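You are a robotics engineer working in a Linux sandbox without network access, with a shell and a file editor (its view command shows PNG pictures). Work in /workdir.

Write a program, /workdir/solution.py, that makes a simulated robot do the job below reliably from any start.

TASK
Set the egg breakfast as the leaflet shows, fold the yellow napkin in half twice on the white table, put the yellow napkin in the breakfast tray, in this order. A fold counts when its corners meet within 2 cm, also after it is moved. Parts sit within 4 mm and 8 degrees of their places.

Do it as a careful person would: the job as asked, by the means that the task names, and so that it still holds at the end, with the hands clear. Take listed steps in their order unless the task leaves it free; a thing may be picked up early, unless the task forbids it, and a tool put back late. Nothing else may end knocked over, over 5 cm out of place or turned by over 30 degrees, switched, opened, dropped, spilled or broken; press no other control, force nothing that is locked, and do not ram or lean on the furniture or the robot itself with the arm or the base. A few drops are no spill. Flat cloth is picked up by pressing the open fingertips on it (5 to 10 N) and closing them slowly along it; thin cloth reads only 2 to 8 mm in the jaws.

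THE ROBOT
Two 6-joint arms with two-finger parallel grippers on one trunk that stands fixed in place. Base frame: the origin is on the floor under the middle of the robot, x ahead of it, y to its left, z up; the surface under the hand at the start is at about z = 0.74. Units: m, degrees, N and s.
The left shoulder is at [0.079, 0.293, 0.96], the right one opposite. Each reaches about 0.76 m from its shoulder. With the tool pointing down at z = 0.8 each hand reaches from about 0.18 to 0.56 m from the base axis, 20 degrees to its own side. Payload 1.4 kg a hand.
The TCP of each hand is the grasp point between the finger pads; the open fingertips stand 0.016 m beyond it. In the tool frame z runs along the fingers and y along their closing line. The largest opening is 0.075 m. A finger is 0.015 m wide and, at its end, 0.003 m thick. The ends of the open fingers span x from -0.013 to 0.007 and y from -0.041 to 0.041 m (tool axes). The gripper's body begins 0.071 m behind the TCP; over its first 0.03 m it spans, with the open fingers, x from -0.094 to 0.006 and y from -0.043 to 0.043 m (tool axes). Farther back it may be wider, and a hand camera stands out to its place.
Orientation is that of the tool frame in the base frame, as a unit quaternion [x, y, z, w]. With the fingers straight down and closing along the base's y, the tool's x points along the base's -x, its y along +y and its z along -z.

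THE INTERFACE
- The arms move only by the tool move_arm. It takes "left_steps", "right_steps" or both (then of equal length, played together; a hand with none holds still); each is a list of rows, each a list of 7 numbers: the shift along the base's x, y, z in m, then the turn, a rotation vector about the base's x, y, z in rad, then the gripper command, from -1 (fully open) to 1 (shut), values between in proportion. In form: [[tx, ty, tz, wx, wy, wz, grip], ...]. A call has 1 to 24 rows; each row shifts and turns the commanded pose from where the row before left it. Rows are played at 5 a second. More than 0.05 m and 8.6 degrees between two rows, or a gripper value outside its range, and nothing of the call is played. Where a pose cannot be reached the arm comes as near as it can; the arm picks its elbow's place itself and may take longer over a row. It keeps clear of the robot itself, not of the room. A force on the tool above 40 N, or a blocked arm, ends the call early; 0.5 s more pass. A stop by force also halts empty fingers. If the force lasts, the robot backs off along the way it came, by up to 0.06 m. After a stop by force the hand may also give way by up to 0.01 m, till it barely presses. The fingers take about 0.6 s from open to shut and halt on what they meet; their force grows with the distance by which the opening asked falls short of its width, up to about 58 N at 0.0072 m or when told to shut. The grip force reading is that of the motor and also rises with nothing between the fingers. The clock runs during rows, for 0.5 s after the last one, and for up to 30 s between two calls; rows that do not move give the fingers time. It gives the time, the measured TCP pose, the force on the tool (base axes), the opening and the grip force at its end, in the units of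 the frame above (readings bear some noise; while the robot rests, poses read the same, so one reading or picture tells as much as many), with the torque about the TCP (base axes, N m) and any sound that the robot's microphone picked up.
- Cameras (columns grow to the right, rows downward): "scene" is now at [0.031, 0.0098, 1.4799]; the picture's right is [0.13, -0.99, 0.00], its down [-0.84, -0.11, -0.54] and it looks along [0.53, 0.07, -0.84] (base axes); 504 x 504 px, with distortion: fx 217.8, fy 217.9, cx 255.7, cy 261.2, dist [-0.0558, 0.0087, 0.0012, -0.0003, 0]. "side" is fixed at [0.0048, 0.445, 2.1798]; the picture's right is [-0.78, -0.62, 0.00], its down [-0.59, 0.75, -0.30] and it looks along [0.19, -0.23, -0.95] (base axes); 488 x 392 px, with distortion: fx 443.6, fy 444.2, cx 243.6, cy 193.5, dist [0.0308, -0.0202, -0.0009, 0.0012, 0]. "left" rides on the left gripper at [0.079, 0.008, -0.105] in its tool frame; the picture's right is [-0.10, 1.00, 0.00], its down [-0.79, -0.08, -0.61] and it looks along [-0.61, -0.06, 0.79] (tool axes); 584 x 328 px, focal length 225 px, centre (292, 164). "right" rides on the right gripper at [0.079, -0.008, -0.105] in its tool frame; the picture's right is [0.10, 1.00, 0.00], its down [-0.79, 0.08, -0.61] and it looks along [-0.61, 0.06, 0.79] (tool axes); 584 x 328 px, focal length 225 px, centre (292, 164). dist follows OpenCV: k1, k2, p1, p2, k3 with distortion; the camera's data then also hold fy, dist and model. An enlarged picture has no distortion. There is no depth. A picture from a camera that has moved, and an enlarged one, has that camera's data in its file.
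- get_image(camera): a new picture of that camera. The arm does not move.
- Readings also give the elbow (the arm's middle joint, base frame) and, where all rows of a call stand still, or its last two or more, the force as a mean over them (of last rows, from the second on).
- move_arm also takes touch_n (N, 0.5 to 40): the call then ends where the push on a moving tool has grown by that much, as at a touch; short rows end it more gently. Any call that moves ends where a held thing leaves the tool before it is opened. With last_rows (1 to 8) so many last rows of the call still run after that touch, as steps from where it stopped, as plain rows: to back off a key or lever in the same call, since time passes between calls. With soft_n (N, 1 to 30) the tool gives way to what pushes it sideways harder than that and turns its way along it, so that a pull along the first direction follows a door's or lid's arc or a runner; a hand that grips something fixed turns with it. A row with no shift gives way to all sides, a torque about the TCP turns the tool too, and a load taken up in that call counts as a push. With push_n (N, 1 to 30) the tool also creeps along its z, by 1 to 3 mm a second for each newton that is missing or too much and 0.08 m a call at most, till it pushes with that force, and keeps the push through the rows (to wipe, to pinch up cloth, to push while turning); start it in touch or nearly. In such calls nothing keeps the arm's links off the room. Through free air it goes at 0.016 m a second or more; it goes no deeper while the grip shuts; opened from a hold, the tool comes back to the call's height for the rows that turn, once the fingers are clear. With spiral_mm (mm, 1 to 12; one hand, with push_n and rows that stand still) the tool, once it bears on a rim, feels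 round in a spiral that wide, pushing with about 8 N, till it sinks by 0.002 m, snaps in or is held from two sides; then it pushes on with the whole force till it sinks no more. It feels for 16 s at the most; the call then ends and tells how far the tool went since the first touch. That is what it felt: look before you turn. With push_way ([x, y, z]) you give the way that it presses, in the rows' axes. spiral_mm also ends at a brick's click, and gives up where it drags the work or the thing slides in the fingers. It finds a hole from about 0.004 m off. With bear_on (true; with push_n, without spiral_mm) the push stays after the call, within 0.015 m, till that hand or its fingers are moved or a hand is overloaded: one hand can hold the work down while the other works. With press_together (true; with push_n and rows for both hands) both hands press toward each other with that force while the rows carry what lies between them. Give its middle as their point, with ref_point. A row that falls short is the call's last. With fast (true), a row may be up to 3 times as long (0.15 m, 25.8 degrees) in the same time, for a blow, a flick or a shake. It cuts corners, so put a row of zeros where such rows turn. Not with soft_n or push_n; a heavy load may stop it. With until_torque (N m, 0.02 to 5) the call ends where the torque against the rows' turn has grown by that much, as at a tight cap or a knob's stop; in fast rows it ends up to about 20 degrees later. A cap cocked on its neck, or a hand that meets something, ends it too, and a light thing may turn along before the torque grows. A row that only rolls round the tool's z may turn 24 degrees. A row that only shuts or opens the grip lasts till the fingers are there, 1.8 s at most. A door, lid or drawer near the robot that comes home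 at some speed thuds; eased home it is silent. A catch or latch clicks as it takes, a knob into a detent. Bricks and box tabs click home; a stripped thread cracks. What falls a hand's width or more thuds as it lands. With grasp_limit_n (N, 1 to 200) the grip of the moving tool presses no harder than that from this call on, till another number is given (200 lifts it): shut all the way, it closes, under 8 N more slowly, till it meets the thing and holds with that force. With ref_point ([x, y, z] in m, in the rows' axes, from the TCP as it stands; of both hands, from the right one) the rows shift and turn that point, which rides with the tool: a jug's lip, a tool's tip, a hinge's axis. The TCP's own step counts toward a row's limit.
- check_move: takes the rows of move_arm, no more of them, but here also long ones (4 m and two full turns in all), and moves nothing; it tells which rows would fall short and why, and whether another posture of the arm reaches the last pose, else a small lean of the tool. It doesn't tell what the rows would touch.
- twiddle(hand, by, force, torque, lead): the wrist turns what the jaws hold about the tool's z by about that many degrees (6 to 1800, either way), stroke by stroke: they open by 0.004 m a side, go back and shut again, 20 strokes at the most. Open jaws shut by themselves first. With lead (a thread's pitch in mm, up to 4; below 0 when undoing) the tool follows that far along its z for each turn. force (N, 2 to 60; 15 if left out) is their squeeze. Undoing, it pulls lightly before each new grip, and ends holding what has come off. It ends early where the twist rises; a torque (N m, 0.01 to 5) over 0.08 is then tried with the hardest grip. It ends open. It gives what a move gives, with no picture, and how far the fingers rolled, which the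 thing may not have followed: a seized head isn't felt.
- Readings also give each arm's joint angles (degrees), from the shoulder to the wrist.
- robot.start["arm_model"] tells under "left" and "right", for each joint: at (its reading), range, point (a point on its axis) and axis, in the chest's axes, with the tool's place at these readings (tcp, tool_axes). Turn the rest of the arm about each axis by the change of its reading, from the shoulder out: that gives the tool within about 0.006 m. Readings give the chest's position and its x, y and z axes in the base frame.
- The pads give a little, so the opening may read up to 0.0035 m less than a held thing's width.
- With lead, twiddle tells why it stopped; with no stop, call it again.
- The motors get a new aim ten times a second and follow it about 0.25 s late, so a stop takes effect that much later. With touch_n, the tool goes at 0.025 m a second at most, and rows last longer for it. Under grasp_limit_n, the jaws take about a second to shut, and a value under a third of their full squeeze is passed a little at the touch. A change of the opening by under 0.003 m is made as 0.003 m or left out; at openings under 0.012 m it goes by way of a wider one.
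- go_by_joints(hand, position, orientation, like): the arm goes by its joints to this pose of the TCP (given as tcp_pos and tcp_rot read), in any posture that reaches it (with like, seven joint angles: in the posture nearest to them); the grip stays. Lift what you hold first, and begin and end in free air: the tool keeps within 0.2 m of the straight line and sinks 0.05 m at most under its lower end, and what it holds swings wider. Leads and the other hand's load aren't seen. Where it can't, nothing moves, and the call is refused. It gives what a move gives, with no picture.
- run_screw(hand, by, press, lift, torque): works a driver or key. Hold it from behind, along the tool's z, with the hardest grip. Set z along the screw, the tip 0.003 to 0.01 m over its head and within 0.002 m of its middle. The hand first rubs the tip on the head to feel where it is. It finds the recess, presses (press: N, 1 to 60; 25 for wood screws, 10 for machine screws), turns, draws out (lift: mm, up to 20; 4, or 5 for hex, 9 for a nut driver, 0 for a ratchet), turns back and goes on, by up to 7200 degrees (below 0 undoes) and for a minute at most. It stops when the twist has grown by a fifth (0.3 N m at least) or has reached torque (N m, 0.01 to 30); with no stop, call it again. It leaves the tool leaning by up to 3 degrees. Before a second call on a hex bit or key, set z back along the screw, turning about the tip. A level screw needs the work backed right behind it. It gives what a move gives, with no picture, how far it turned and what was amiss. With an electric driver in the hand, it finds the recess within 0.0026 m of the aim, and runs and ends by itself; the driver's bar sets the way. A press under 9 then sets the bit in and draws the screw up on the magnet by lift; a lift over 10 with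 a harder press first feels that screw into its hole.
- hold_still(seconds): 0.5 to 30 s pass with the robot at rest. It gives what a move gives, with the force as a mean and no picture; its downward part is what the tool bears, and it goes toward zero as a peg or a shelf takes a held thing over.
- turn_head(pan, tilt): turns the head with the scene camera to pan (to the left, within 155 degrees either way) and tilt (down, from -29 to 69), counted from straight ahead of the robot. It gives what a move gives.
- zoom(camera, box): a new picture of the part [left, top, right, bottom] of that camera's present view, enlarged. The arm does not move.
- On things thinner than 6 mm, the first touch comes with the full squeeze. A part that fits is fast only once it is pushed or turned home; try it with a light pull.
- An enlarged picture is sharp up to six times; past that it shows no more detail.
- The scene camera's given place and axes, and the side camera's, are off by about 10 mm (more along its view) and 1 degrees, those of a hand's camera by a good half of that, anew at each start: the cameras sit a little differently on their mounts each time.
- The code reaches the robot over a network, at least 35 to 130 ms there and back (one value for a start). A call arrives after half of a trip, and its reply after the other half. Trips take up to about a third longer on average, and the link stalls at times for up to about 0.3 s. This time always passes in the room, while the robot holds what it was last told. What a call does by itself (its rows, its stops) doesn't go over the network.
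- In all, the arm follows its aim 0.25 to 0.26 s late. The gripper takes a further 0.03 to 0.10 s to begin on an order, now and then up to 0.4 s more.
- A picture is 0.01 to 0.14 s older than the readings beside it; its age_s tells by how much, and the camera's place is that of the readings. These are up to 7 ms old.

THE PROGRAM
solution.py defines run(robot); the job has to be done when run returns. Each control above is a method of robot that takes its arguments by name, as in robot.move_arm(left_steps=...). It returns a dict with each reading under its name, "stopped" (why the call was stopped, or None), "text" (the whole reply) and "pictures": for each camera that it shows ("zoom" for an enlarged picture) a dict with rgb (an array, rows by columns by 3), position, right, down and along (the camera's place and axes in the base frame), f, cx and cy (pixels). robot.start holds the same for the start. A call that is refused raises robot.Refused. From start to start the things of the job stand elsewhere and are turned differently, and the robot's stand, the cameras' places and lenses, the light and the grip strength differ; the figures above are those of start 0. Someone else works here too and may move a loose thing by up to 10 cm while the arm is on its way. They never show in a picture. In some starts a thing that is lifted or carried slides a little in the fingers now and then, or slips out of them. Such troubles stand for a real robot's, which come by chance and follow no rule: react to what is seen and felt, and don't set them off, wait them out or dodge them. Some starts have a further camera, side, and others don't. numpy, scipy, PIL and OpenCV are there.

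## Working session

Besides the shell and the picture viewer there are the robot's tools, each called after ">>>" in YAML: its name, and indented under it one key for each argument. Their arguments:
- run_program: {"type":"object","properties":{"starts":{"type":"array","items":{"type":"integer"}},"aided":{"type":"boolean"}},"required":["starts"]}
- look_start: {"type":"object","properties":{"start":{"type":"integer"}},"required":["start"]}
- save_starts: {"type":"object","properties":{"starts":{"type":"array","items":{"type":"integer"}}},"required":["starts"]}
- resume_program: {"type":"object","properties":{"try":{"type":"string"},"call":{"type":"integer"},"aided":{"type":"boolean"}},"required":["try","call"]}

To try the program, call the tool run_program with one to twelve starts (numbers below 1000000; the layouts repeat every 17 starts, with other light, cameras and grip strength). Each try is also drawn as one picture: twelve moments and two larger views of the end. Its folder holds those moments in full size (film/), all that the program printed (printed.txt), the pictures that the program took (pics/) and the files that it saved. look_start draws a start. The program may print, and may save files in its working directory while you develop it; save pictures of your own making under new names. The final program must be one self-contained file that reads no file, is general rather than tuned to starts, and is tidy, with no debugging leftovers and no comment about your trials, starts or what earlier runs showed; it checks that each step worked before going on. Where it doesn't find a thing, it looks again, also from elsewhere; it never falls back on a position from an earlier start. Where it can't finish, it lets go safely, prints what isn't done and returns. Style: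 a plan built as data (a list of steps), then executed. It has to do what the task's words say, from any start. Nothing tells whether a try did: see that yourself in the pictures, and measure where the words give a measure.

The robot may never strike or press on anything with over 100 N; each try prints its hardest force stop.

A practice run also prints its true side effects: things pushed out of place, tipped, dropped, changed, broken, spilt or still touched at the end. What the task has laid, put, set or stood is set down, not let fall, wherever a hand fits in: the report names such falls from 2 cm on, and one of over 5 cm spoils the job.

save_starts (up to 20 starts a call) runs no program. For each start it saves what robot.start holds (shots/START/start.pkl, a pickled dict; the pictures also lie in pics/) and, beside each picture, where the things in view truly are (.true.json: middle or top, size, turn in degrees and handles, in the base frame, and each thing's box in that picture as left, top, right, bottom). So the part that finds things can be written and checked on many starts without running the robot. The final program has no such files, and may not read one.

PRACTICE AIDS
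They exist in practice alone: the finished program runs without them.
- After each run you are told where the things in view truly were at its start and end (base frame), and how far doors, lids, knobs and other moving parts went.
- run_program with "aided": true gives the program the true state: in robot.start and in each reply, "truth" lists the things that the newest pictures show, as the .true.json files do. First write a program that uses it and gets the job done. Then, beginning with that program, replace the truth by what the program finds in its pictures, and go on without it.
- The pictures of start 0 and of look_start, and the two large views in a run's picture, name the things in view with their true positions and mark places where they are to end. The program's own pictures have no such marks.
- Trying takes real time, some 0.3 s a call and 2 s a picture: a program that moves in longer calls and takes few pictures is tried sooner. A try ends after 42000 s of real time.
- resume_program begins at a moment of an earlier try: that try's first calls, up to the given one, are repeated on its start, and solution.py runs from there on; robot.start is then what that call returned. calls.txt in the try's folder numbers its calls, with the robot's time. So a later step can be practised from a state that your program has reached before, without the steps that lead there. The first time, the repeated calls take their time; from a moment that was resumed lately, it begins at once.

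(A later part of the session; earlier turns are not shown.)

>>> run_program:
  starts: [0,4,6,9,10,13,14,8]
  aided: true

```text
start 0: the program ran to its end; ended at 70 s after 34 calls; force stops 0; side effects: none; picture: runs/016_start0/film.png
truly, at the start (base frame, m): breakfast tray middle [0.46, -0.02, 0.751], turned -96.0 degrees; egg cup middle [0.412, -0.222, 0.765], turned -91.0 degrees; brown boiled egg middle [0.511, -0.377, 0.768], turned -163.0 degrees; egg cup middle [0.43, -0.41, 0.761], turned 118.0 degrees; white boiled egg middle [0.487, -0.223, 0.776], turned -91.0 degrees; salt shaker middle [0.562, -0.225, 0.772], turned -91.0 degrees; pepper shaker middle [0.561, -0.292, 0.772], turned -91.0 degrees; wooden egg spoon middle [0.331, -0.255, 0.756], turned -91.0 degrees; yellow napkin middle [0.44, 0.292, 0.742], its own corners [[0.619, 0.116, 0.74], [0.619, 0.469, 0.74], [0.259, 0.466, 0.74], [0.259, 0.116, 0.74]], 100% lying open; white table top [0.596, -0.19, 0.74], turned 90.0 degrees; breakfast tray top [0.403, -0.014, 0.746], turned -96.0 degrees; egg cup tray middle [0.436, -0.257, 0.748], turned -91.0 degrees
truly, at the end (base frame, m): breakfast tray middle [0.46, -0.02, 0.751], turned -96.0 degrees; egg cup middle [0.412, -0.222, 0.765], turned -91.0 degrees; brown boiled egg middle [0.511, -0.377, 0.768], turned -163.0 degrees; egg cup middle [0.43, -0.41, 0.761], turned 118.0 degrees; white boiled egg middle [0.487, -0.223, 0.776], turned -91.0 degrees; salt shaker middle [0.562, -0.225, 0.772], turned -91.0 degrees; pepper shaker middle [0.561, -0.292, 0.772], turned -91.0 degrees; wooden egg spoon middle [0.331, -0.255, 0.756], turned -91.0 degrees; yellow napkin middle [0.44, 0.292, 0.741], its own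 corners [[0.619, 0.116, 0.74], [0.62, 0.469, 0.74], [0.26, 0.467, 0.74], [0.259, 0.116, 0.74]], 100% lying open; white table top [0.596, -0.19, 0.74], turned 90.0 degrees; breakfast tray top [0.403, -0.014, 0.746], turned -96.0 degrees

start 4: the program ran to its end; ended at 115 s after 61 calls; force stops 0; side effects: et napkin is still touched; picture: runs/016_start4/film.png
truly, at the start (base frame, m): breakfast tray middle [0.393, -0.063, 0.751], turned -92.0 degrees; egg cup middle [0.384, -0.296, 0.765], turned 29.0 degrees; brown boiled egg middle [0.45, -0.438, 0.768], turned 110.0 degrees; egg cup middle [0.37, -0.423, 0.761], turned -35.0 degrees; white boiled egg middle [0.461, -0.27, 0.776], turned -89.0 degrees; salt shaker middle [0.536, -0.268, 0.772], turned -89.0 degrees; pepper shaker middle [0.537, -0.336, 0.772], turned -89.0 degrees; wooden egg spoon middle [0.306, -0.308, 0.756], turned -89.0 degrees; yellow napkin middle [0.409, 0.259, 0.742], its own corners [[0.607, 0.104, 0.74], [0.567, 0.456, 0.74], [0.21, 0.412, 0.74], [0.249, 0.064, 0.74]], 100% lying open; white table top [0.546, -0.24, 0.74], turned 90.0 degrees; breakfast tray top [0.336, -0.061, 0.746], turned -92.0 degrees; egg cup tray middle [0.411, -0.305, 0.748], turned -89.0 degrees
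truly, at the end (base frame, m): breakfast tray middle [0.393, -0.063, 0.751], turned -92.0 degrees; egg cup middle [0.384, -0.296, 0.765], turned 29.0 degrees; brown boiled egg middle [0.45, -0.438, 0.768], turned 110.0 degrees; egg cup middle [0.37, -0.423, 0.761], turned -35.0 degrees; white boiled egg middle [0.461, -0.27, 0.776], turned -89.0 degrees; salt shaker middle [0.536, -0.268, 0.772], turned -89.0 degrees; pepper shaker middle [0.537, -0.336, 0.772], turned -89.0 degrees; wooden egg spoon middle [0.306, -0.308, 0.756], turned -89.0 degrees; yellow napkin middle [0.426, 0.287, 0.742], its own corners [[0.544, 0.067, 0.74], [0.642, 0.413, 0.74], [0.293, 0.492, 0.76], [0.239, 0.159, 0.74]], 95% lying open; white table top [0.546, -0.24, 0.74], turned 90.0 degrees; breakfast tray top [0.336, -0.061, 0.746], turned -92.0 degrees

start 6: the program ran to its end; ended at 111 s after 59 calls; force stops 0; side effects: et napkin is still touched; picture: runs/016_start6/film.png
truly, at the start (base frame, m): breakfast tray middle [0.467, -0.162, 0.751], turned -89.0 degrees; egg cup middle [0.482, -0.537, 0.761], turned -26.0 degrees; brown boiled egg middle [0.508, -0.444, 0.776], turned -90.0 degrees; egg cup middle [0.407, -0.39, 0.765], turned 98.0 degrees; white boiled egg middle [0.407, -0.529, 0.768], turned 108.0 degrees; salt shaker middle [0.583, -0.376, 0.772], turned -90.0 degrees; pepper shaker middle [0.583, -0.444, 0.772], turned -90.0 degrees; wooden egg spoon middle [0.353, -0.41, 0.756], turned -90.0 degrees; yellow napkin middle [0.442, 0.173, 0.742], its own corners [[0.633, 0.011, 0.74], [0.608, 0.363, 0.74], [0.25, 0.334, 0.74], [0.274, -0.014, 0.74]], 100% lying open; white table top [0.596, -0.34, 0.74], turned 90.0 degrees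; breakfast tray top [0.409, -0.162, 0.746], turned -89.0 degrees; egg cup tray middle [0.458, -0.41, 0.748], turned -90.0 degrees
truly, at the end (base frame, m): breakfast tray middle [0.467, -0.162, 0.751], turned -89.0 degrees; egg cup middle [0.482, -0.537, 0.761], turned -26.0 degrees; brown boiled egg middle [0.508, -0.444, 0.776], turned -90.0 degrees; egg cup middle [0.407, -0.39, 0.765], turned 98.0 degrees; white boiled egg middle [0.407, -0.529, 0.768], turned 108.0 degrees; salt shaker middle [0.583, -0.376, 0.772], turned -90.0 degrees; pepper shaker middle [0.583, -0.444, 0.772], turned -90.0 degrees; wooden egg spoon middle [0.353, -0.41, 0.756], turned -90.0 degrees; yellow napkin middle [0.462, 0.186, 0.742], its own corners [[0.574, -0.039, 0.74], [0.684, 0.303, 0.74], [0.338, 0.389, 0.761], [0.256, 0.081, 0.74]], 96% lying open; white table top [0.596, -0.34, 0.74], turned 90.0 degrees; breakfast tray top [0.409, -0.162, 0.746], turned -89.0 degrees

start 9: the program ran to its end; ended at 109 s after 58 calls; force stops 0; side effects: white table is still touched; et napkin is still touched; picture: runs/016_start9/film.png
truly, at the start (base frame, m): breakfast tray middle [0.526, -0.123, 0.751], turned -92.0 degrees; egg cup middle [0.513, -0.317, 0.765], turned -172.0 degrees; brown boiled egg middle [0.451, -0.481, 0.768], turned -64.0 degrees; egg cup middle [0.496, -0.393, 0.765], turned -89.0 degrees; white boiled egg middle [0.549, -0.484, 0.768], turned -4.0 degrees; salt shaker middle [0.645, -0.323, 0.772], turned -89.0 degrees; pepper shaker middle [0.646, -0.391, 0.772], turned -89.0 degrees; wooden egg spoon middle [0.416, -0.36, 0.756], turned -89.0 degrees; yellow napkin middle [0.529, 0.217, 0.742], its own corners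 [[0.695, 0.029, 0.74], [0.72, 0.382, 0.74], [0.361, 0.403, 0.74], [0.336, 0.055, 0.74]], 100% lying open; white table top [0.646, -0.29, 0.74], turned 90.0 degrees; breakfast tray top [0.469, -0.121, 0.746], turned -92.0 degrees; egg cup tray middle [0.521, -0.359, 0.748], turned -89.0 degrees
truly, at the end (base frame, m): breakfast tray middle [0.526, -0.123, 0.751], turned -92.0 degrees; egg cup middle [0.513, -0.317, 0.765], turned -172.0 degrees; brown boiled egg middle [0.451, -0.481, 0.768], turned -64.0 degrees; egg cup middle [0.496, -0.393, 0.765], turned -89.0 degrees; white boiled egg middle [0.549, -0.484, 0.768], turned -4.0 degrees; salt shaker middle [0.645, -0.323, 0.772], turned -89.0 degrees; pepper shaker middle [0.646, -0.391, 0.772], turned -89.0 degrees; wooden egg spoon middle [0.416, -0.36, 0.756], turned -89.0 degrees; yellow napkin middle [0.511, 0.242, 0.741], its own corners [[0.647, 0.03, 0.74], [0.721, 0.381, 0.74], [0.367, 0.444, 0.733], [0.327, 0.097, 0.74]], 98% lying open; white table top [0.646, -0.29, 0.74], turned 90.0 degrees; breakfast tray top [0.469, -0.121, 0.746], turned -92.0 degrees

start 10: the program ran to its end; ended at 108 s after 56 calls; force stops 0; side effects: et napkin is still touched; picture: runs/016_start10/film.png
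truly, at the start (base frame, m): breakfast tray middle [0.525, -0.217, 0.751], turned -93.0 degrees; egg cup middle [0.482, -0.416, 0.765], turned -89.0 degrees; brown boiled egg middle [0.56, -0.586, 0.768], turned 35.0 degrees; egg cup middle [0.452, -0.602, 0.761], turned 121.0 degrees; white boiled egg middle [0.512, -0.474, 0.772], turned -4.0 degrees; salt shaker middle [0.632, -0.412, 0.772], turned -89.0 degrees; pepper shaker middle [0.634, -0.48, 0.772], turned -89.0 degrees; wooden egg spoon middle [0.403, -0.453, 0.756], turned -89.0 degrees; yellow napkin middle [0.523, 0.124, 0.742], its own corners [[0.702, -0.053, 0.74], [0.703, 0.3, 0.74], [0.343, 0.298, 0.74], [0.342, -0.052, 0.74]], 100% lying open; white table top [0.646, -0.39, 0.74], turned 90.0 degrees; breakfast tray top [0.467, -0.214, 0.746], turned -93.0 degrees; egg cup tray middle [0.508, -0.449, 0.748], turned -89.0 degrees
truly, at the end (base frame, m): breakfast tray middle [0.525, -0.217, 0.751], turned -93.0 degrees; egg cup middle [0.482, -0.416, 0.765], turned -89.0 degrees; brown boiled egg middle [0.56, -0.586, 0.768], turned 35.0 degrees; egg cup middle [0.452, -0.602, 0.761], turned 121.0 degrees; white boiled egg middle [0.512, -0.474, 0.772], turned -4.0 degrees; salt shaker middle [0.632, -0.412, 0.772], turned -89.0 degrees; pepper shaker middle [0.634, -0.48, 0.772], turned -89.0 degrees; wooden egg spoon middle [0.403, -0.453, 0.756], turned -89.0 degrees; yellow napkin middle [0.538, 0.158, 0.744], its own corners [[0.7, -0.033, 0.74], [0.722, 0.326, 0.74], [0.407, 0.321, 0.79], [0.358, 0.01, 0.74]], 94% lying open; white table top [0.646, -0.39, 0.74], turned 90.0 degrees; breakfast tray top [0.467, -0.214, 0.746], turned -93.0 degrees

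start 13: the program ran to its end; ended at 86 s after 40 calls; force stops 0; side effects: et napkin is still touched; picture: runs/016_start13/film.png
truly, at the start (base frame, m): breakfast tray middle [0.41, -0.108, 0.751], turned 92.0 degrees; egg cup middle [0.356, -0.319, 0.765], turned -115.0 degrees; brown boiled egg middle [0.384, -0.514, 0.768], turned 157.0 degrees; egg cup middle [0.456, -0.465, 0.761], turned 6.0 degrees; white boiled egg middle [0.454, -0.322, 0.776], turned -92.0 degrees; salt shaker middle [0.529, -0.324, 0.772], turned -92.0 degrees; pepper shaker middle [0.527, -0.392, 0.772], turned -92.0 degrees; wooden egg spoon middle [0.298, -0.351, 0.756], turned -92.0 degrees; yellow napkin middle [0.421, 0.199, 0.742], its own corners [[0.6, 0.023, 0.74], [0.601, 0.376, 0.74], [0.24, 0.373, 0.74], [0.24, 0.024, 0.74]], 100% lying open; white table top [0.546, -0.29, 0.74], turned 90.0 degrees; breakfast tray top [0.467, -0.106, 0.746], turned 92.0 degrees; egg cup tray middle [0.403, -0.354, 0.748], turned -92.0 degrees; leaflet middle [0.738, -0.011, 0.873], turned -99.0 degrees
truly, at the end (base frame, m): breakfast tray middle [0.41, -0.108, 0.751], turned 92.0 degrees; egg cup middle [0.356, -0.319, 0.765], turned -115.0 degrees; brown boiled egg middle [0.384, -0.514, 0.768], turned 157.0 degrees; egg cup middle [0.456, -0.465, 0.761], turned 6.0 degrees; white boiled egg middle [0.454, -0.322, 0.776], turned -92.0 degrees; salt shaker middle [0.529, -0.324, 0.772], turned -92.0 degrees; pepper shaker middle [0.527, -0.392, 0.772], turned -92.0 degrees; wooden egg spoon middle [0.298, -0.351, 0.756], turned -92.0 degrees; yellow napkin middle [0.441, 0.24, 0.743], its own corners [[0.555, 0.018, 0.74], [0.659, 0.36, 0.74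], [0.348, 0.423, 0.784], [0.216, 0.136, 0.74]], 96% lying open; white table top [0.546, -0.29, 0.74], turned 90.0 degrees; breakfast tray top [0.467, -0.106, 0.746], turned 92.0 degrees
Traceback (most recent call last):
  File "solution.py", line 885, in run
    try: fn(rec)
         ~~^^^^^
  File "solution.py", line 1130, in run
    p=K[3]+.015*u+.03*v; rub(c,R,p,p+.05*u,0); c.shots('ruck 2'); P=K[3]+.11*u; tail=.075
                         ~~~^^^^^^^^^^^^^^^^^
  File "solution.py", line 1062, in rub
    T=shifted(T,getattr(a,'touch',0)*Z); press(body,{a:T},force); s0=st(a); p0=a.pose[:3,3]
                                         ~~~~~^^^^^^^^^^^^^^^^^^
  File "solution.py", line 967, in press
    return body.play(aims)
           ~~~~~~~~~^^^^^^
  File "solution.py", line 638, in play
    raise Trouble('an arm came too near the robot itself')
<run_path>.Trouble: an arm came too near the robot itself

start 14: the program ran to its end; ended at 116 s after 58 calls; force stops 0; side effects: white table is still touched; et napkin is still touched; picture: runs/016_start14/film.png
truly, at the start (base frame, m): breakfast tray middle [0.477, -0.071, 0.751], turned 92.0 degrees; egg cup middle [0.405, -0.352, 0.765], turned 90.0 degrees; brown boiled egg middle [0.398, -0.307, 0.765], turned 53.0 degrees; egg cup middle [0.5, -0.441, 0.761], turned 12.0 degrees; white boiled egg middle [0.428, -0.456, 0.768], turned -26.0 degrees; salt shaker middle [0.583, -0.276, 0.772], turned -90.0 degrees; pepper shaker middle [0.583, -0.344, 0.772], turned -90.0 degrees; wooden egg spoon middle [0.353, -0.311, 0.756], turned -90.0 degrees; yellow napkin middle [0.471, 0.249, 0.742], its own corners [[0.65, 0.073, 0.74], [0.651, 0.426, 0.74], [0.29, 0.423, 0.74], [0.29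, 0.074, 0.74]], 100% lying open; white table top [0.596, -0.24, 0.74], turned 90.0 degrees; breakfast tray top [0.535, -0.069, 0.746], turned 92.0 degrees; egg cup tray middle [0.458, -0.31, 0.748], turned -90.0 degrees
truly, at the end (base frame, m): breakfast tray middle [0.477, -0.071, 0.751], turned 92.0 degrees; egg cup middle [0.405, -0.352, 0.765], turned 90.0 degrees; brown boiled egg middle [0.398, -0.307, 0.765], turned 53.0 degrees; egg cup middle [0.5, -0.441, 0.761], turned 12.0 degrees; white boiled egg middle [0.428, -0.456, 0.768], turned -26.0 degrees; salt shaker middle [0.583, -0.276, 0.772], turned -90.0 degrees; pepper shaker middle [0.583, -0.344, 0.772], turned -90.0 degrees; wooden egg spoon middle [0.353, -0.311, 0.756], turned -90.0 degrees; yellow napkin middle [0.433, 0.278, 0.741], its own corners [[0.547, 0.057, 0.74], [0.649, 0.402, 0.74], [0.303, 0.481, 0.736], [0.265, 0.149, 0.74]], 91% lying open; white table top [0.596, -0.24, 0.74], turned 90.0 degrees; breakfast tray top [0.535, -0.069, 0.746], turned 92.0 degrees

start 8: the program ran to its end; ended at 110 s after 61 calls; force stops 0; side effects: et napkin is still touched; picture: runs/016_start8/film.png
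truly, at the start (base frame, m): breakfast tray middle [0.491, -0.028, 0.751], turned -93.0 degrees; egg cup middle [0.416, -0.246, 0.765], turned -81.0 degrees; brown boiled egg middle [0.512, -0.378, 0.763], turned 29.0 degrees; egg cup middle [0.426, -0.313, 0.765], turned -81.0 degrees; white boiled egg middle [0.49, -0.234, 0.776], turned -81.0 degrees; salt shaker middle [0.564, -0.223, 0.772], turned -81.0 degrees; pepper shaker middle [0.574, -0.29, 0.772], turned -81.0 degrees; wooden egg spoon middle [0.342, -0.292, 0.756], turned -81.0 degrees; yellow napkin middle [0.48, 0.325, 0.742], its own corners [[0.667, 0.157, 0.74], [0.651, 0.511, 0.74], [0.292, 0.491, 0.74], [0.307, 0.142, 0.74]], 100% lying open; white table top [0.596, -0.19, 0.74], turned 90.0 degrees; breakfast tray top [0.434, -0.024, 0.746], turned -93.0 degrees; egg cup tray middle [0.445, -0.276, 0.748], turned -81.0 degrees
truly, at the end (base frame, m): breakfast tray middle [0.491, -0.028, 0.751], turned -93.0 degrees; egg cup middle [0.416, -0.246, 0.765], turned -81.0 degrees; brown boiled egg middle [0.512, -0.378, 0.763], turned 29.0 degrees; egg cup middle [0.426, -0.313, 0.765], turned -81.0 degrees; white boiled egg middle [0.49, -0.234, 0.776], turned -81.0 degrees; salt shaker middle [0.564, -0.223, 0.772], turned -81.0 degrees; pepper shaker middle [0.574, -0.29, 0.772], turned -81.0 degrees; wooden egg spoon middle [0.342, -0.292, 0.756], turned -81.0 degrees; yellow napkin middle [0.468, 0.343, 0.743], its own corners [[0.586, 0.123, 0.74], [0.685, 0.469, 0.74], [0.36, 0.532, 0.783], [0.284, 0.22, 0.74]], 94% lying open; white table top [0.596, -0.19, 0.74], turned 90.0 degrees; breakfast tray top [0.434, -0.024, 0.746], turned -93.0 degrees
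```

```bash
cd /workdir && ls && ls runs | tail -20 && wc -l src/*.py
```

```text
build.sh
mont.py
pics
runs
shots
solution.py
src
start0
tmp
013_start10
013_start13
013_start14
013_start8
013_start9
014_start10
014_start13
014_start14
014_start6
015_start0
015_start1
015_start2
016_start0
016_start10
016_start13
016_start14
016_start4
016_start6
016_start8
016_start9
   34 src/dev.py
   25 src/e1.py
   21 src/e10.py
   51 src/e11.py
   38 src/e12.py
   17 src/e13.py
   18 src/e14.py
   22 src/e2.py
   31 src/e3.py
   23 src/e4.py
   23 src/e5.py
   22 src/e6.py
   22 src/e7.py
   52 src/e8.py
   34 src/e9.py
   52 src/exp_base.py
   32 src/kin.py
   78 src/off.py
  118 src/p1_math.py
  159 src/p2_vision.py
  146 src/p3_shapes.py
  252 src/p4_robot.py
   97 src/p5_belief.py
   87 src/p7_cell.py
   78 src/vis0.py
  120 src/x_cloth.py
  105 src/x_face.py
 1757 total
```

```bash
cd /workdir && cat src/e14.py && cat src/x_face.py
```

```text
@recorded
def run(robot):
    V={0:(.045,.012,.035),4:(.045,.03,.03),6:(.06,.012,.02),9:(.03,.02,.035),10:'seed',13:'seed',14:(.045,.02,0.),8:'seed2'}[layout(robot)]
    c=prepare(robot); body=c.body; L,R=body.arms; K=corners(robot)
    goal=np.array([max(K[2,0],.33 if c.left<.38 else .28,c.near+.02),c.left+.03,TABLE]); p=K[2]+.025*unit(K[1]-K[2])+.048*unit(K[3]-K[2])
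    rub(c,L,p,p+goal-K[2],-np.pi/2); c.shots('slid'); K=corners(robot) if not FAKE else K+goal-K[2]
    T=edge_grip(c,L,K[2,0]+.018); c.shots('L grip')
    if L.gap<.3*MM: return
    K=corners(robot) if not FAKE else K; u,v=unit((K[0]-K[3])*[1,1,0]),unit((K[2]-K[3])*[1,1,0]); PL=apply(L.pose,END)
    if V=='seed':
        follow(c,{L:[shifted(T,.02*Z+.01*X-.005*Y),shifted(T,.03*Z+.06*X-.01*Y)]},.05,'ruck'); c.shots('ruck')
        p=K[3]+.015*u+.03*v; rub(c,R,p,p+.05*u,0); c.shots('ruck 2'); P=K[3]+.11*u; tail=.075
    else:
        if V=='seed2': follow(c,{L:[shifted(T,.02*Z+.01*X-.005*Y),shifted(T,.03*Z+.05*X-.01*Y)]},.05,'ruck'); c.shots('ruck'); V=(.04,.02,.03)
        tail=V[1]+.0375; P=K[3]+tail*u; gather(c,R,P+V[0]*v,heading(v),V[2]); c.shots('gathered')
    enter(c,R,P,heading(v)/DEG); c.shots('R grip')
    if R.gap<.3*MM: return
    hfold(c,{L:-65,R:90},.353-.025-.02,{L:.018,R:tail},max(.3,c.near+.03),c.left-.187)
def flat(h,p,cam=-1,roll=0): return pointing(h*DEG,(90-p)*DEG)@rot((cam*90+roll)*DEG*Z)
def put(P,R,spot): return pose(np.asarray(P,float)-R@spot,R)
END=np.array([1,0,16])*MM
def solve(c,a,P,R,give,opening=4*MM,spot=END,start=None,other=None,also=(),room=8*MM):
    """give: sd (deg) of turns about the wished tool axes"""
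    give=np.array(give)*DEG; P=np.asarray(P,float)
    def parts(T,o=opening): return a.margin(T),a.guard(T),c.clearance(a,T,o,touching=True),c.apart({a:T,**(other or {})},o)
    def cost(x):
        T=put(P,R@rot(x),spot); v=((x/give)**2).sum()
        for U,o in [(T,opening)]+[f(T) for f in also]:
            m,g,k,p=parts(U,o)
            v+=(max(0,7*DEG-m)/(1.5*DEG))**2+(max(0,12*MM-g)/(3*MM))**2+(max(0,room-k)/(2*MM))**2+(max(0,60*MM-p)/(12*MM))**2
        return v
    x=min([np.zeros(3)]+([] if start is None else [rotvec(R.T@start[:3,:3])]),key=cost); best=cost(x); step=12*DEG
    ways=np.vstack([np.eye(3),-np.eye(3)]+[[[s,t,0],[s,0,t],[0,s,t]] for s in(.7,-.7) for t in(.7,-.7)])
    while step>1*DEG:
        for k,d in enumerate(ways):
            v=cost(x+step*d)
            if v<best-1e-3: x,best=x+step*d,v; ways=np.roll(ways,-k,0); break
        else: step/=2
    T=put(P,R@rot(x),spot); m,g,k,p=parts(T); z=T[:3,2]
    a.why=f'[{a.side[0]} h{heading(z)/DEG:.0f} p{-np.arcsin(z[2])/DEG:.0f} x{(x/DEG).round().astype(int).tolist()} m{m/DEG:.0f} g{g*1e3:.0f} c{k*1e3:.0f} a{p*1e3:.0f} J{best:.0f}]'
    return T
def along(keys,speed,spot=END):
    """keys: {arm:[T...]} starting at the present pose"""
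    P={a:np.array([apply(T,spot) for T in k]) for a,k in keys.items()}
    d=np.max([[max(norm(P[a][i+1]-P[a][i]),.14*norm(rotvec(k[i+1]@inv(k[i])))) for i in range(len(k)-1)] for a,k in keys.items()],axis=0)
    s=np.r_[0,np.cumsum(d+1e-6)]; e=np.interp(eased(s[-1],speed)*s[-1],s,np.arange(len(s))); out={}
    for a,k in keys.items():
        out[a]=[]
        for u in e:
            i=min(int(u),len(k)-2); f=u-i; out[a].append(put(P[a][i]+f*(P[a][i+1]-P[a][i]),blend(k[i],k[i+1],f)[:3,:3],spot))
    return out
def follow(c,keys,speed=.08,label=None,rest=0,openings=None):
    paths=along({a:[a.target]+k for a,k in keys.items()},speed)
    m=min(a.margin(T) for a,P in paths.items() for T in P); g=min(a.guard(T) for a,P in paths.items() for T in P)
    r=c.body.move(paths,openings,free=False,rest=rest)
    if label: c.body.robot.say(label,f'm{m/DEG:.0f} g{g*1e3:.0f}',[(st(a),mm(a.pose[:3,3]-paths[a][-1][:3,3]).round().astype(int).tolist(),getattr(a,'why','')) for a in paths])
    if r['stopped']: raise Trouble('stopped')
def down(T): return -np.sign(T[2,1])*T[:3,1]      # towards the lower finger
def jaw(T,opening): return shifted(T,-down(T)*opening/2)   # same lower finger, opened
def shut_on(c,a,T,rows=7):
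    os_=np.linspace(a.opening,0,rows+1)[1:]
    c.body.move({a:[jaw(T,o) for o in os_]},{a:np.r_[a.opening,os_]},rest=3,free=False)
def rub(c,a,p,q,yaw,force=4):
    body=c.body; R=pointing(yaw); by=np.r_[(q-p)[:2],0]
    T=solve(c,a,np.r_[p[:2],TABLE],R,(15,15,60),also=[lambda T:(shifted(T,by),4*MM),lambda T:(shifted(T,by+.06*Z),4*MM),lambda T:(shifted(T,.05*Z),4*MM)],room=12*MM); why=a.why
    c.travel({a:shifted(T,.05*Z)},{a:0.}); low=shifted(T,.016*Z); body.move({a:a.line(low,.07)},rest=1); body.settle({a:low},1.*MM,2)
    T=shifted(T,getattr(a,'touch',0)*Z); press(body,{a:T},force); s0=st(a); p0=a.pose[:3,3]
    a.touch=apply(a.pose,END)[2]-TABLE; T=shifted(T,(a.pose[2,3]-T[2,3])*Z)
    U=shifted(T,by); a.push=-force*Z+.5*force*unit(by); body.play({a:[a.aim_at(P) for P in a.line(U,.045,start=T)+[U,U]]})
    body.robot.say('slid',why,s0,st(a),'touch',mm(a.touch),'wanted',mm(by[:2]),'got',mm((a.pose[:3,3]-p0)[:2]))
    a.push=np.zeros(3); U=shifted(T,np.r_[(a.pose[:3,3]-T[:3,3])[:2],0]); body.move({a:[shifted(U,z*Z) for z in (.001,.004,.01,.025,.045,.06)]},free=False)
def edge_grip(c,a,x,h=-60,look=True):
    t=getattr(a,'touch',0); at=lambda out,z:np.array([x,c.left+out*MM,TABLE+t+z*MM])
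    T=solve(c,a,at(5,4),flat(h,25),(15,25,10),also=[lambda T:(jaw(shifted(T,[0,.045,-.042]),OPEN),OPEN),lambda T:(jaw(shifted(T,[0,.045,.026]),OPEN),OPEN)]); why=a.why
    K=lambda out,z:jaw(put(at(out,z),T[:3,:3],END),OPEN)
    c.travel({a:K(50,30)},{a:OPEN}); c.body.move(along({a:[a.target,K(50,-38)]},.08),rest=1); c.body.settle({a:K(50,-38)},1.5*MM,2)
    if look: eyes(c,[a],0)
    follow(c,{a:[K(14,-38),K(8,-18),K(5,4)]},.05,'scooped')
    if look: eyes(c,[a],0)
    shut_on(c,a,T); c.body.robot.say('edge grip',why,st(a))
    if look: eyes(c,[a],0)
    return T
def gather(c,a,M,h,to,force=7,lift=0):
    body=c.body; k=stance(c,{a:np.r_[M[:2],TABLE,h,0,0]},OPEN,True); T=hand(k[a]); above=stance(c,moved(k,.06*Z),OPEN)
    c.travel(poses(above),{a:OPEN}); low=moved(k,.016*Z); body.move(through([above,low],.07),rest=1); body.settle(poses(low),1.5*MM,2)
    press(body,{a:T},4); a.touch=a.pose[2,3]-T[2,3]; T=shifted(T,a.touch*Z); s0=st(a)
    unload(body,{a:T},3*MM); press(body,{a:T},force); close(body,[a],to); body.robot.say('gathered',s0,st(a),'tilt',round(k[a][4]/DEG),'guard',mm(a.guard(T)))
    c.belief.look(a,tips(c,a)); a.push=np.zeros(3)
    body.move({a:[shifted(T,z*Z) for z in (.002,.005,.008)]},free=False); body.grip(a,max(to+.015,.045))
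    follow(c,{a:[shifted(T,.05*Z),shifted(hand(above[a]),.02*Z)]},.08)
def enter(c,a,P,h,depth=.025,opening=.06,back=.045):
    P=np.r_[P[:2],TABLE+a.touch+.003]; way=level(h*DEG)
    T=solve(c,a,P+depth*way,flat(h,25,1),(10,20,10),also=[lambda T:(jaw(shifted(T,-back*way),opening),opening),lambda T:(jaw(shifted(T,.05*Z-back*way),opening),opening)],room=6*MM); why=a.why
    S=jaw(shifted(T,-back*way),opening); c.travel({a:shifted(S,.05*Z)},{a:opening}); c.body.move({a:a.line(shifted(S,.003*Z),.06)},rest=1); c.body.settle({a:shifted(S,.002*Z)},1.2*MM,2)
    eyes(c,[a],0); c.shots('before entry')
    follow(c,{a:[jaw(T,opening)]},.035,'entered'); eyes(c,[a],0)
    shut_on(c,a,shifted(T,.006*Z),6); c.body.robot.say('tunnel grip',why,st(a)); eyes(c,[a],0)
def hfold(c,heads,width,tails,x0,y0):
    L,R=c.body.arms; robot=c.body.robot; last={a:a.target for a in (L,R)}; tail=np.mean(list(tails.values()))
    def keys(W,by={}):
        out={L:[],R:[]}
        for x,z,flip,*mix in W:
            for a in (L,R):
                P=np.array([x,y0+a.sign*width/2,TABLE+a.touch+z])+(tails[a]-tail)*(rot(flip*DEG*Y)@X)*(1 if flip>60 else [1,1,flip/60])+by.get(a,0)
                if mix: P[:2]=P[:2]*mix[0]+(1-mix[0])*P0[a][:2]
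                last[a]=solve(c,a,P,flat(heads[a],30-flip/9,-a.sign,-a.sign*flip*.7),(15,20,35),start=last[a],other={b:last[b] for b in last if b is not a}); out[a].append(last[a])
        return out
    P0={a:apply(a.target,END) for a in (L,R)}; hang=.36-tail
    follow(c,keys([(x0+.03,.05,15,.15),(x0+.05,.12,50,.6),(x0+.05,.2,70,1),(x0+.02,hang+.02,80)]),.09,'hung',rest=3); c.shots('hung')
    follow(c,keys([(x0+.02,hang+.003,80),(x0+.075,hang-.035,90),(x0+.14,hang-.1,90),(x0+.21,hang-.175,90)]),.07,'laid half'); c.shots('laid half')
    K=corners(robot); xe=(K[0,0]+K[1,0])/2+tail if not FAKE else x0+tail
    follow(c,keys([(xe+.1,.115,55),(xe+.04,.06,25),(xe+.005,.028,5)]),.07,'came back'); c.shots('came back')
    K=corners(robot); by={a:np.clip(np.r_[(K[i]-K[j])[:2],0],-.03,.03) for a,i,j in ((L,1,2),(R,0,3))}
    follow(c,keys([(xe+.005,.012,0)],by),.04,'placed',rest=1); c.shots('placed'); eyes(c,[L,R],0)
    T={a:a.target for a in (L,R)}; c.body.move({a:[jaw(T[a],o) for o in (.008,.016,.016)] for a in T},{a:[.016] for a in T},free=False)
    out={a:-unit(T[a][:3,2]*[1,1,0]) for a in T}
    follow(c,{a:[solve(c,a,apply(jaw(T[a],.016),END)+by,T[a][:3,:3],(15,15,15),.016) for by in (.035*out[a]+.012*Z,.05*out[a]+.06*Z)] for a in T},.05,'let go'); c.park(L,R); c.shots('fold 1')
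def prepare(robot):
    c=setup(robot,['left','right']); virtual(c); top=robot.truth['white table'][0]['top']; c.near,c.left=top[0]-.34,top[1]+.7
    view=box(c.near-.02,c.near+.44,c.left-.44,c.left+.06,TABLE,TABLE+.05)
    def shots(label): c.belief.look(None,view); robot.say('   ',label,k3(robot),offs(corners(robot)),robot.truth['yellow napkin'][0].get('top_z'))
    c.shots=shots; return c
FAKE=False
```

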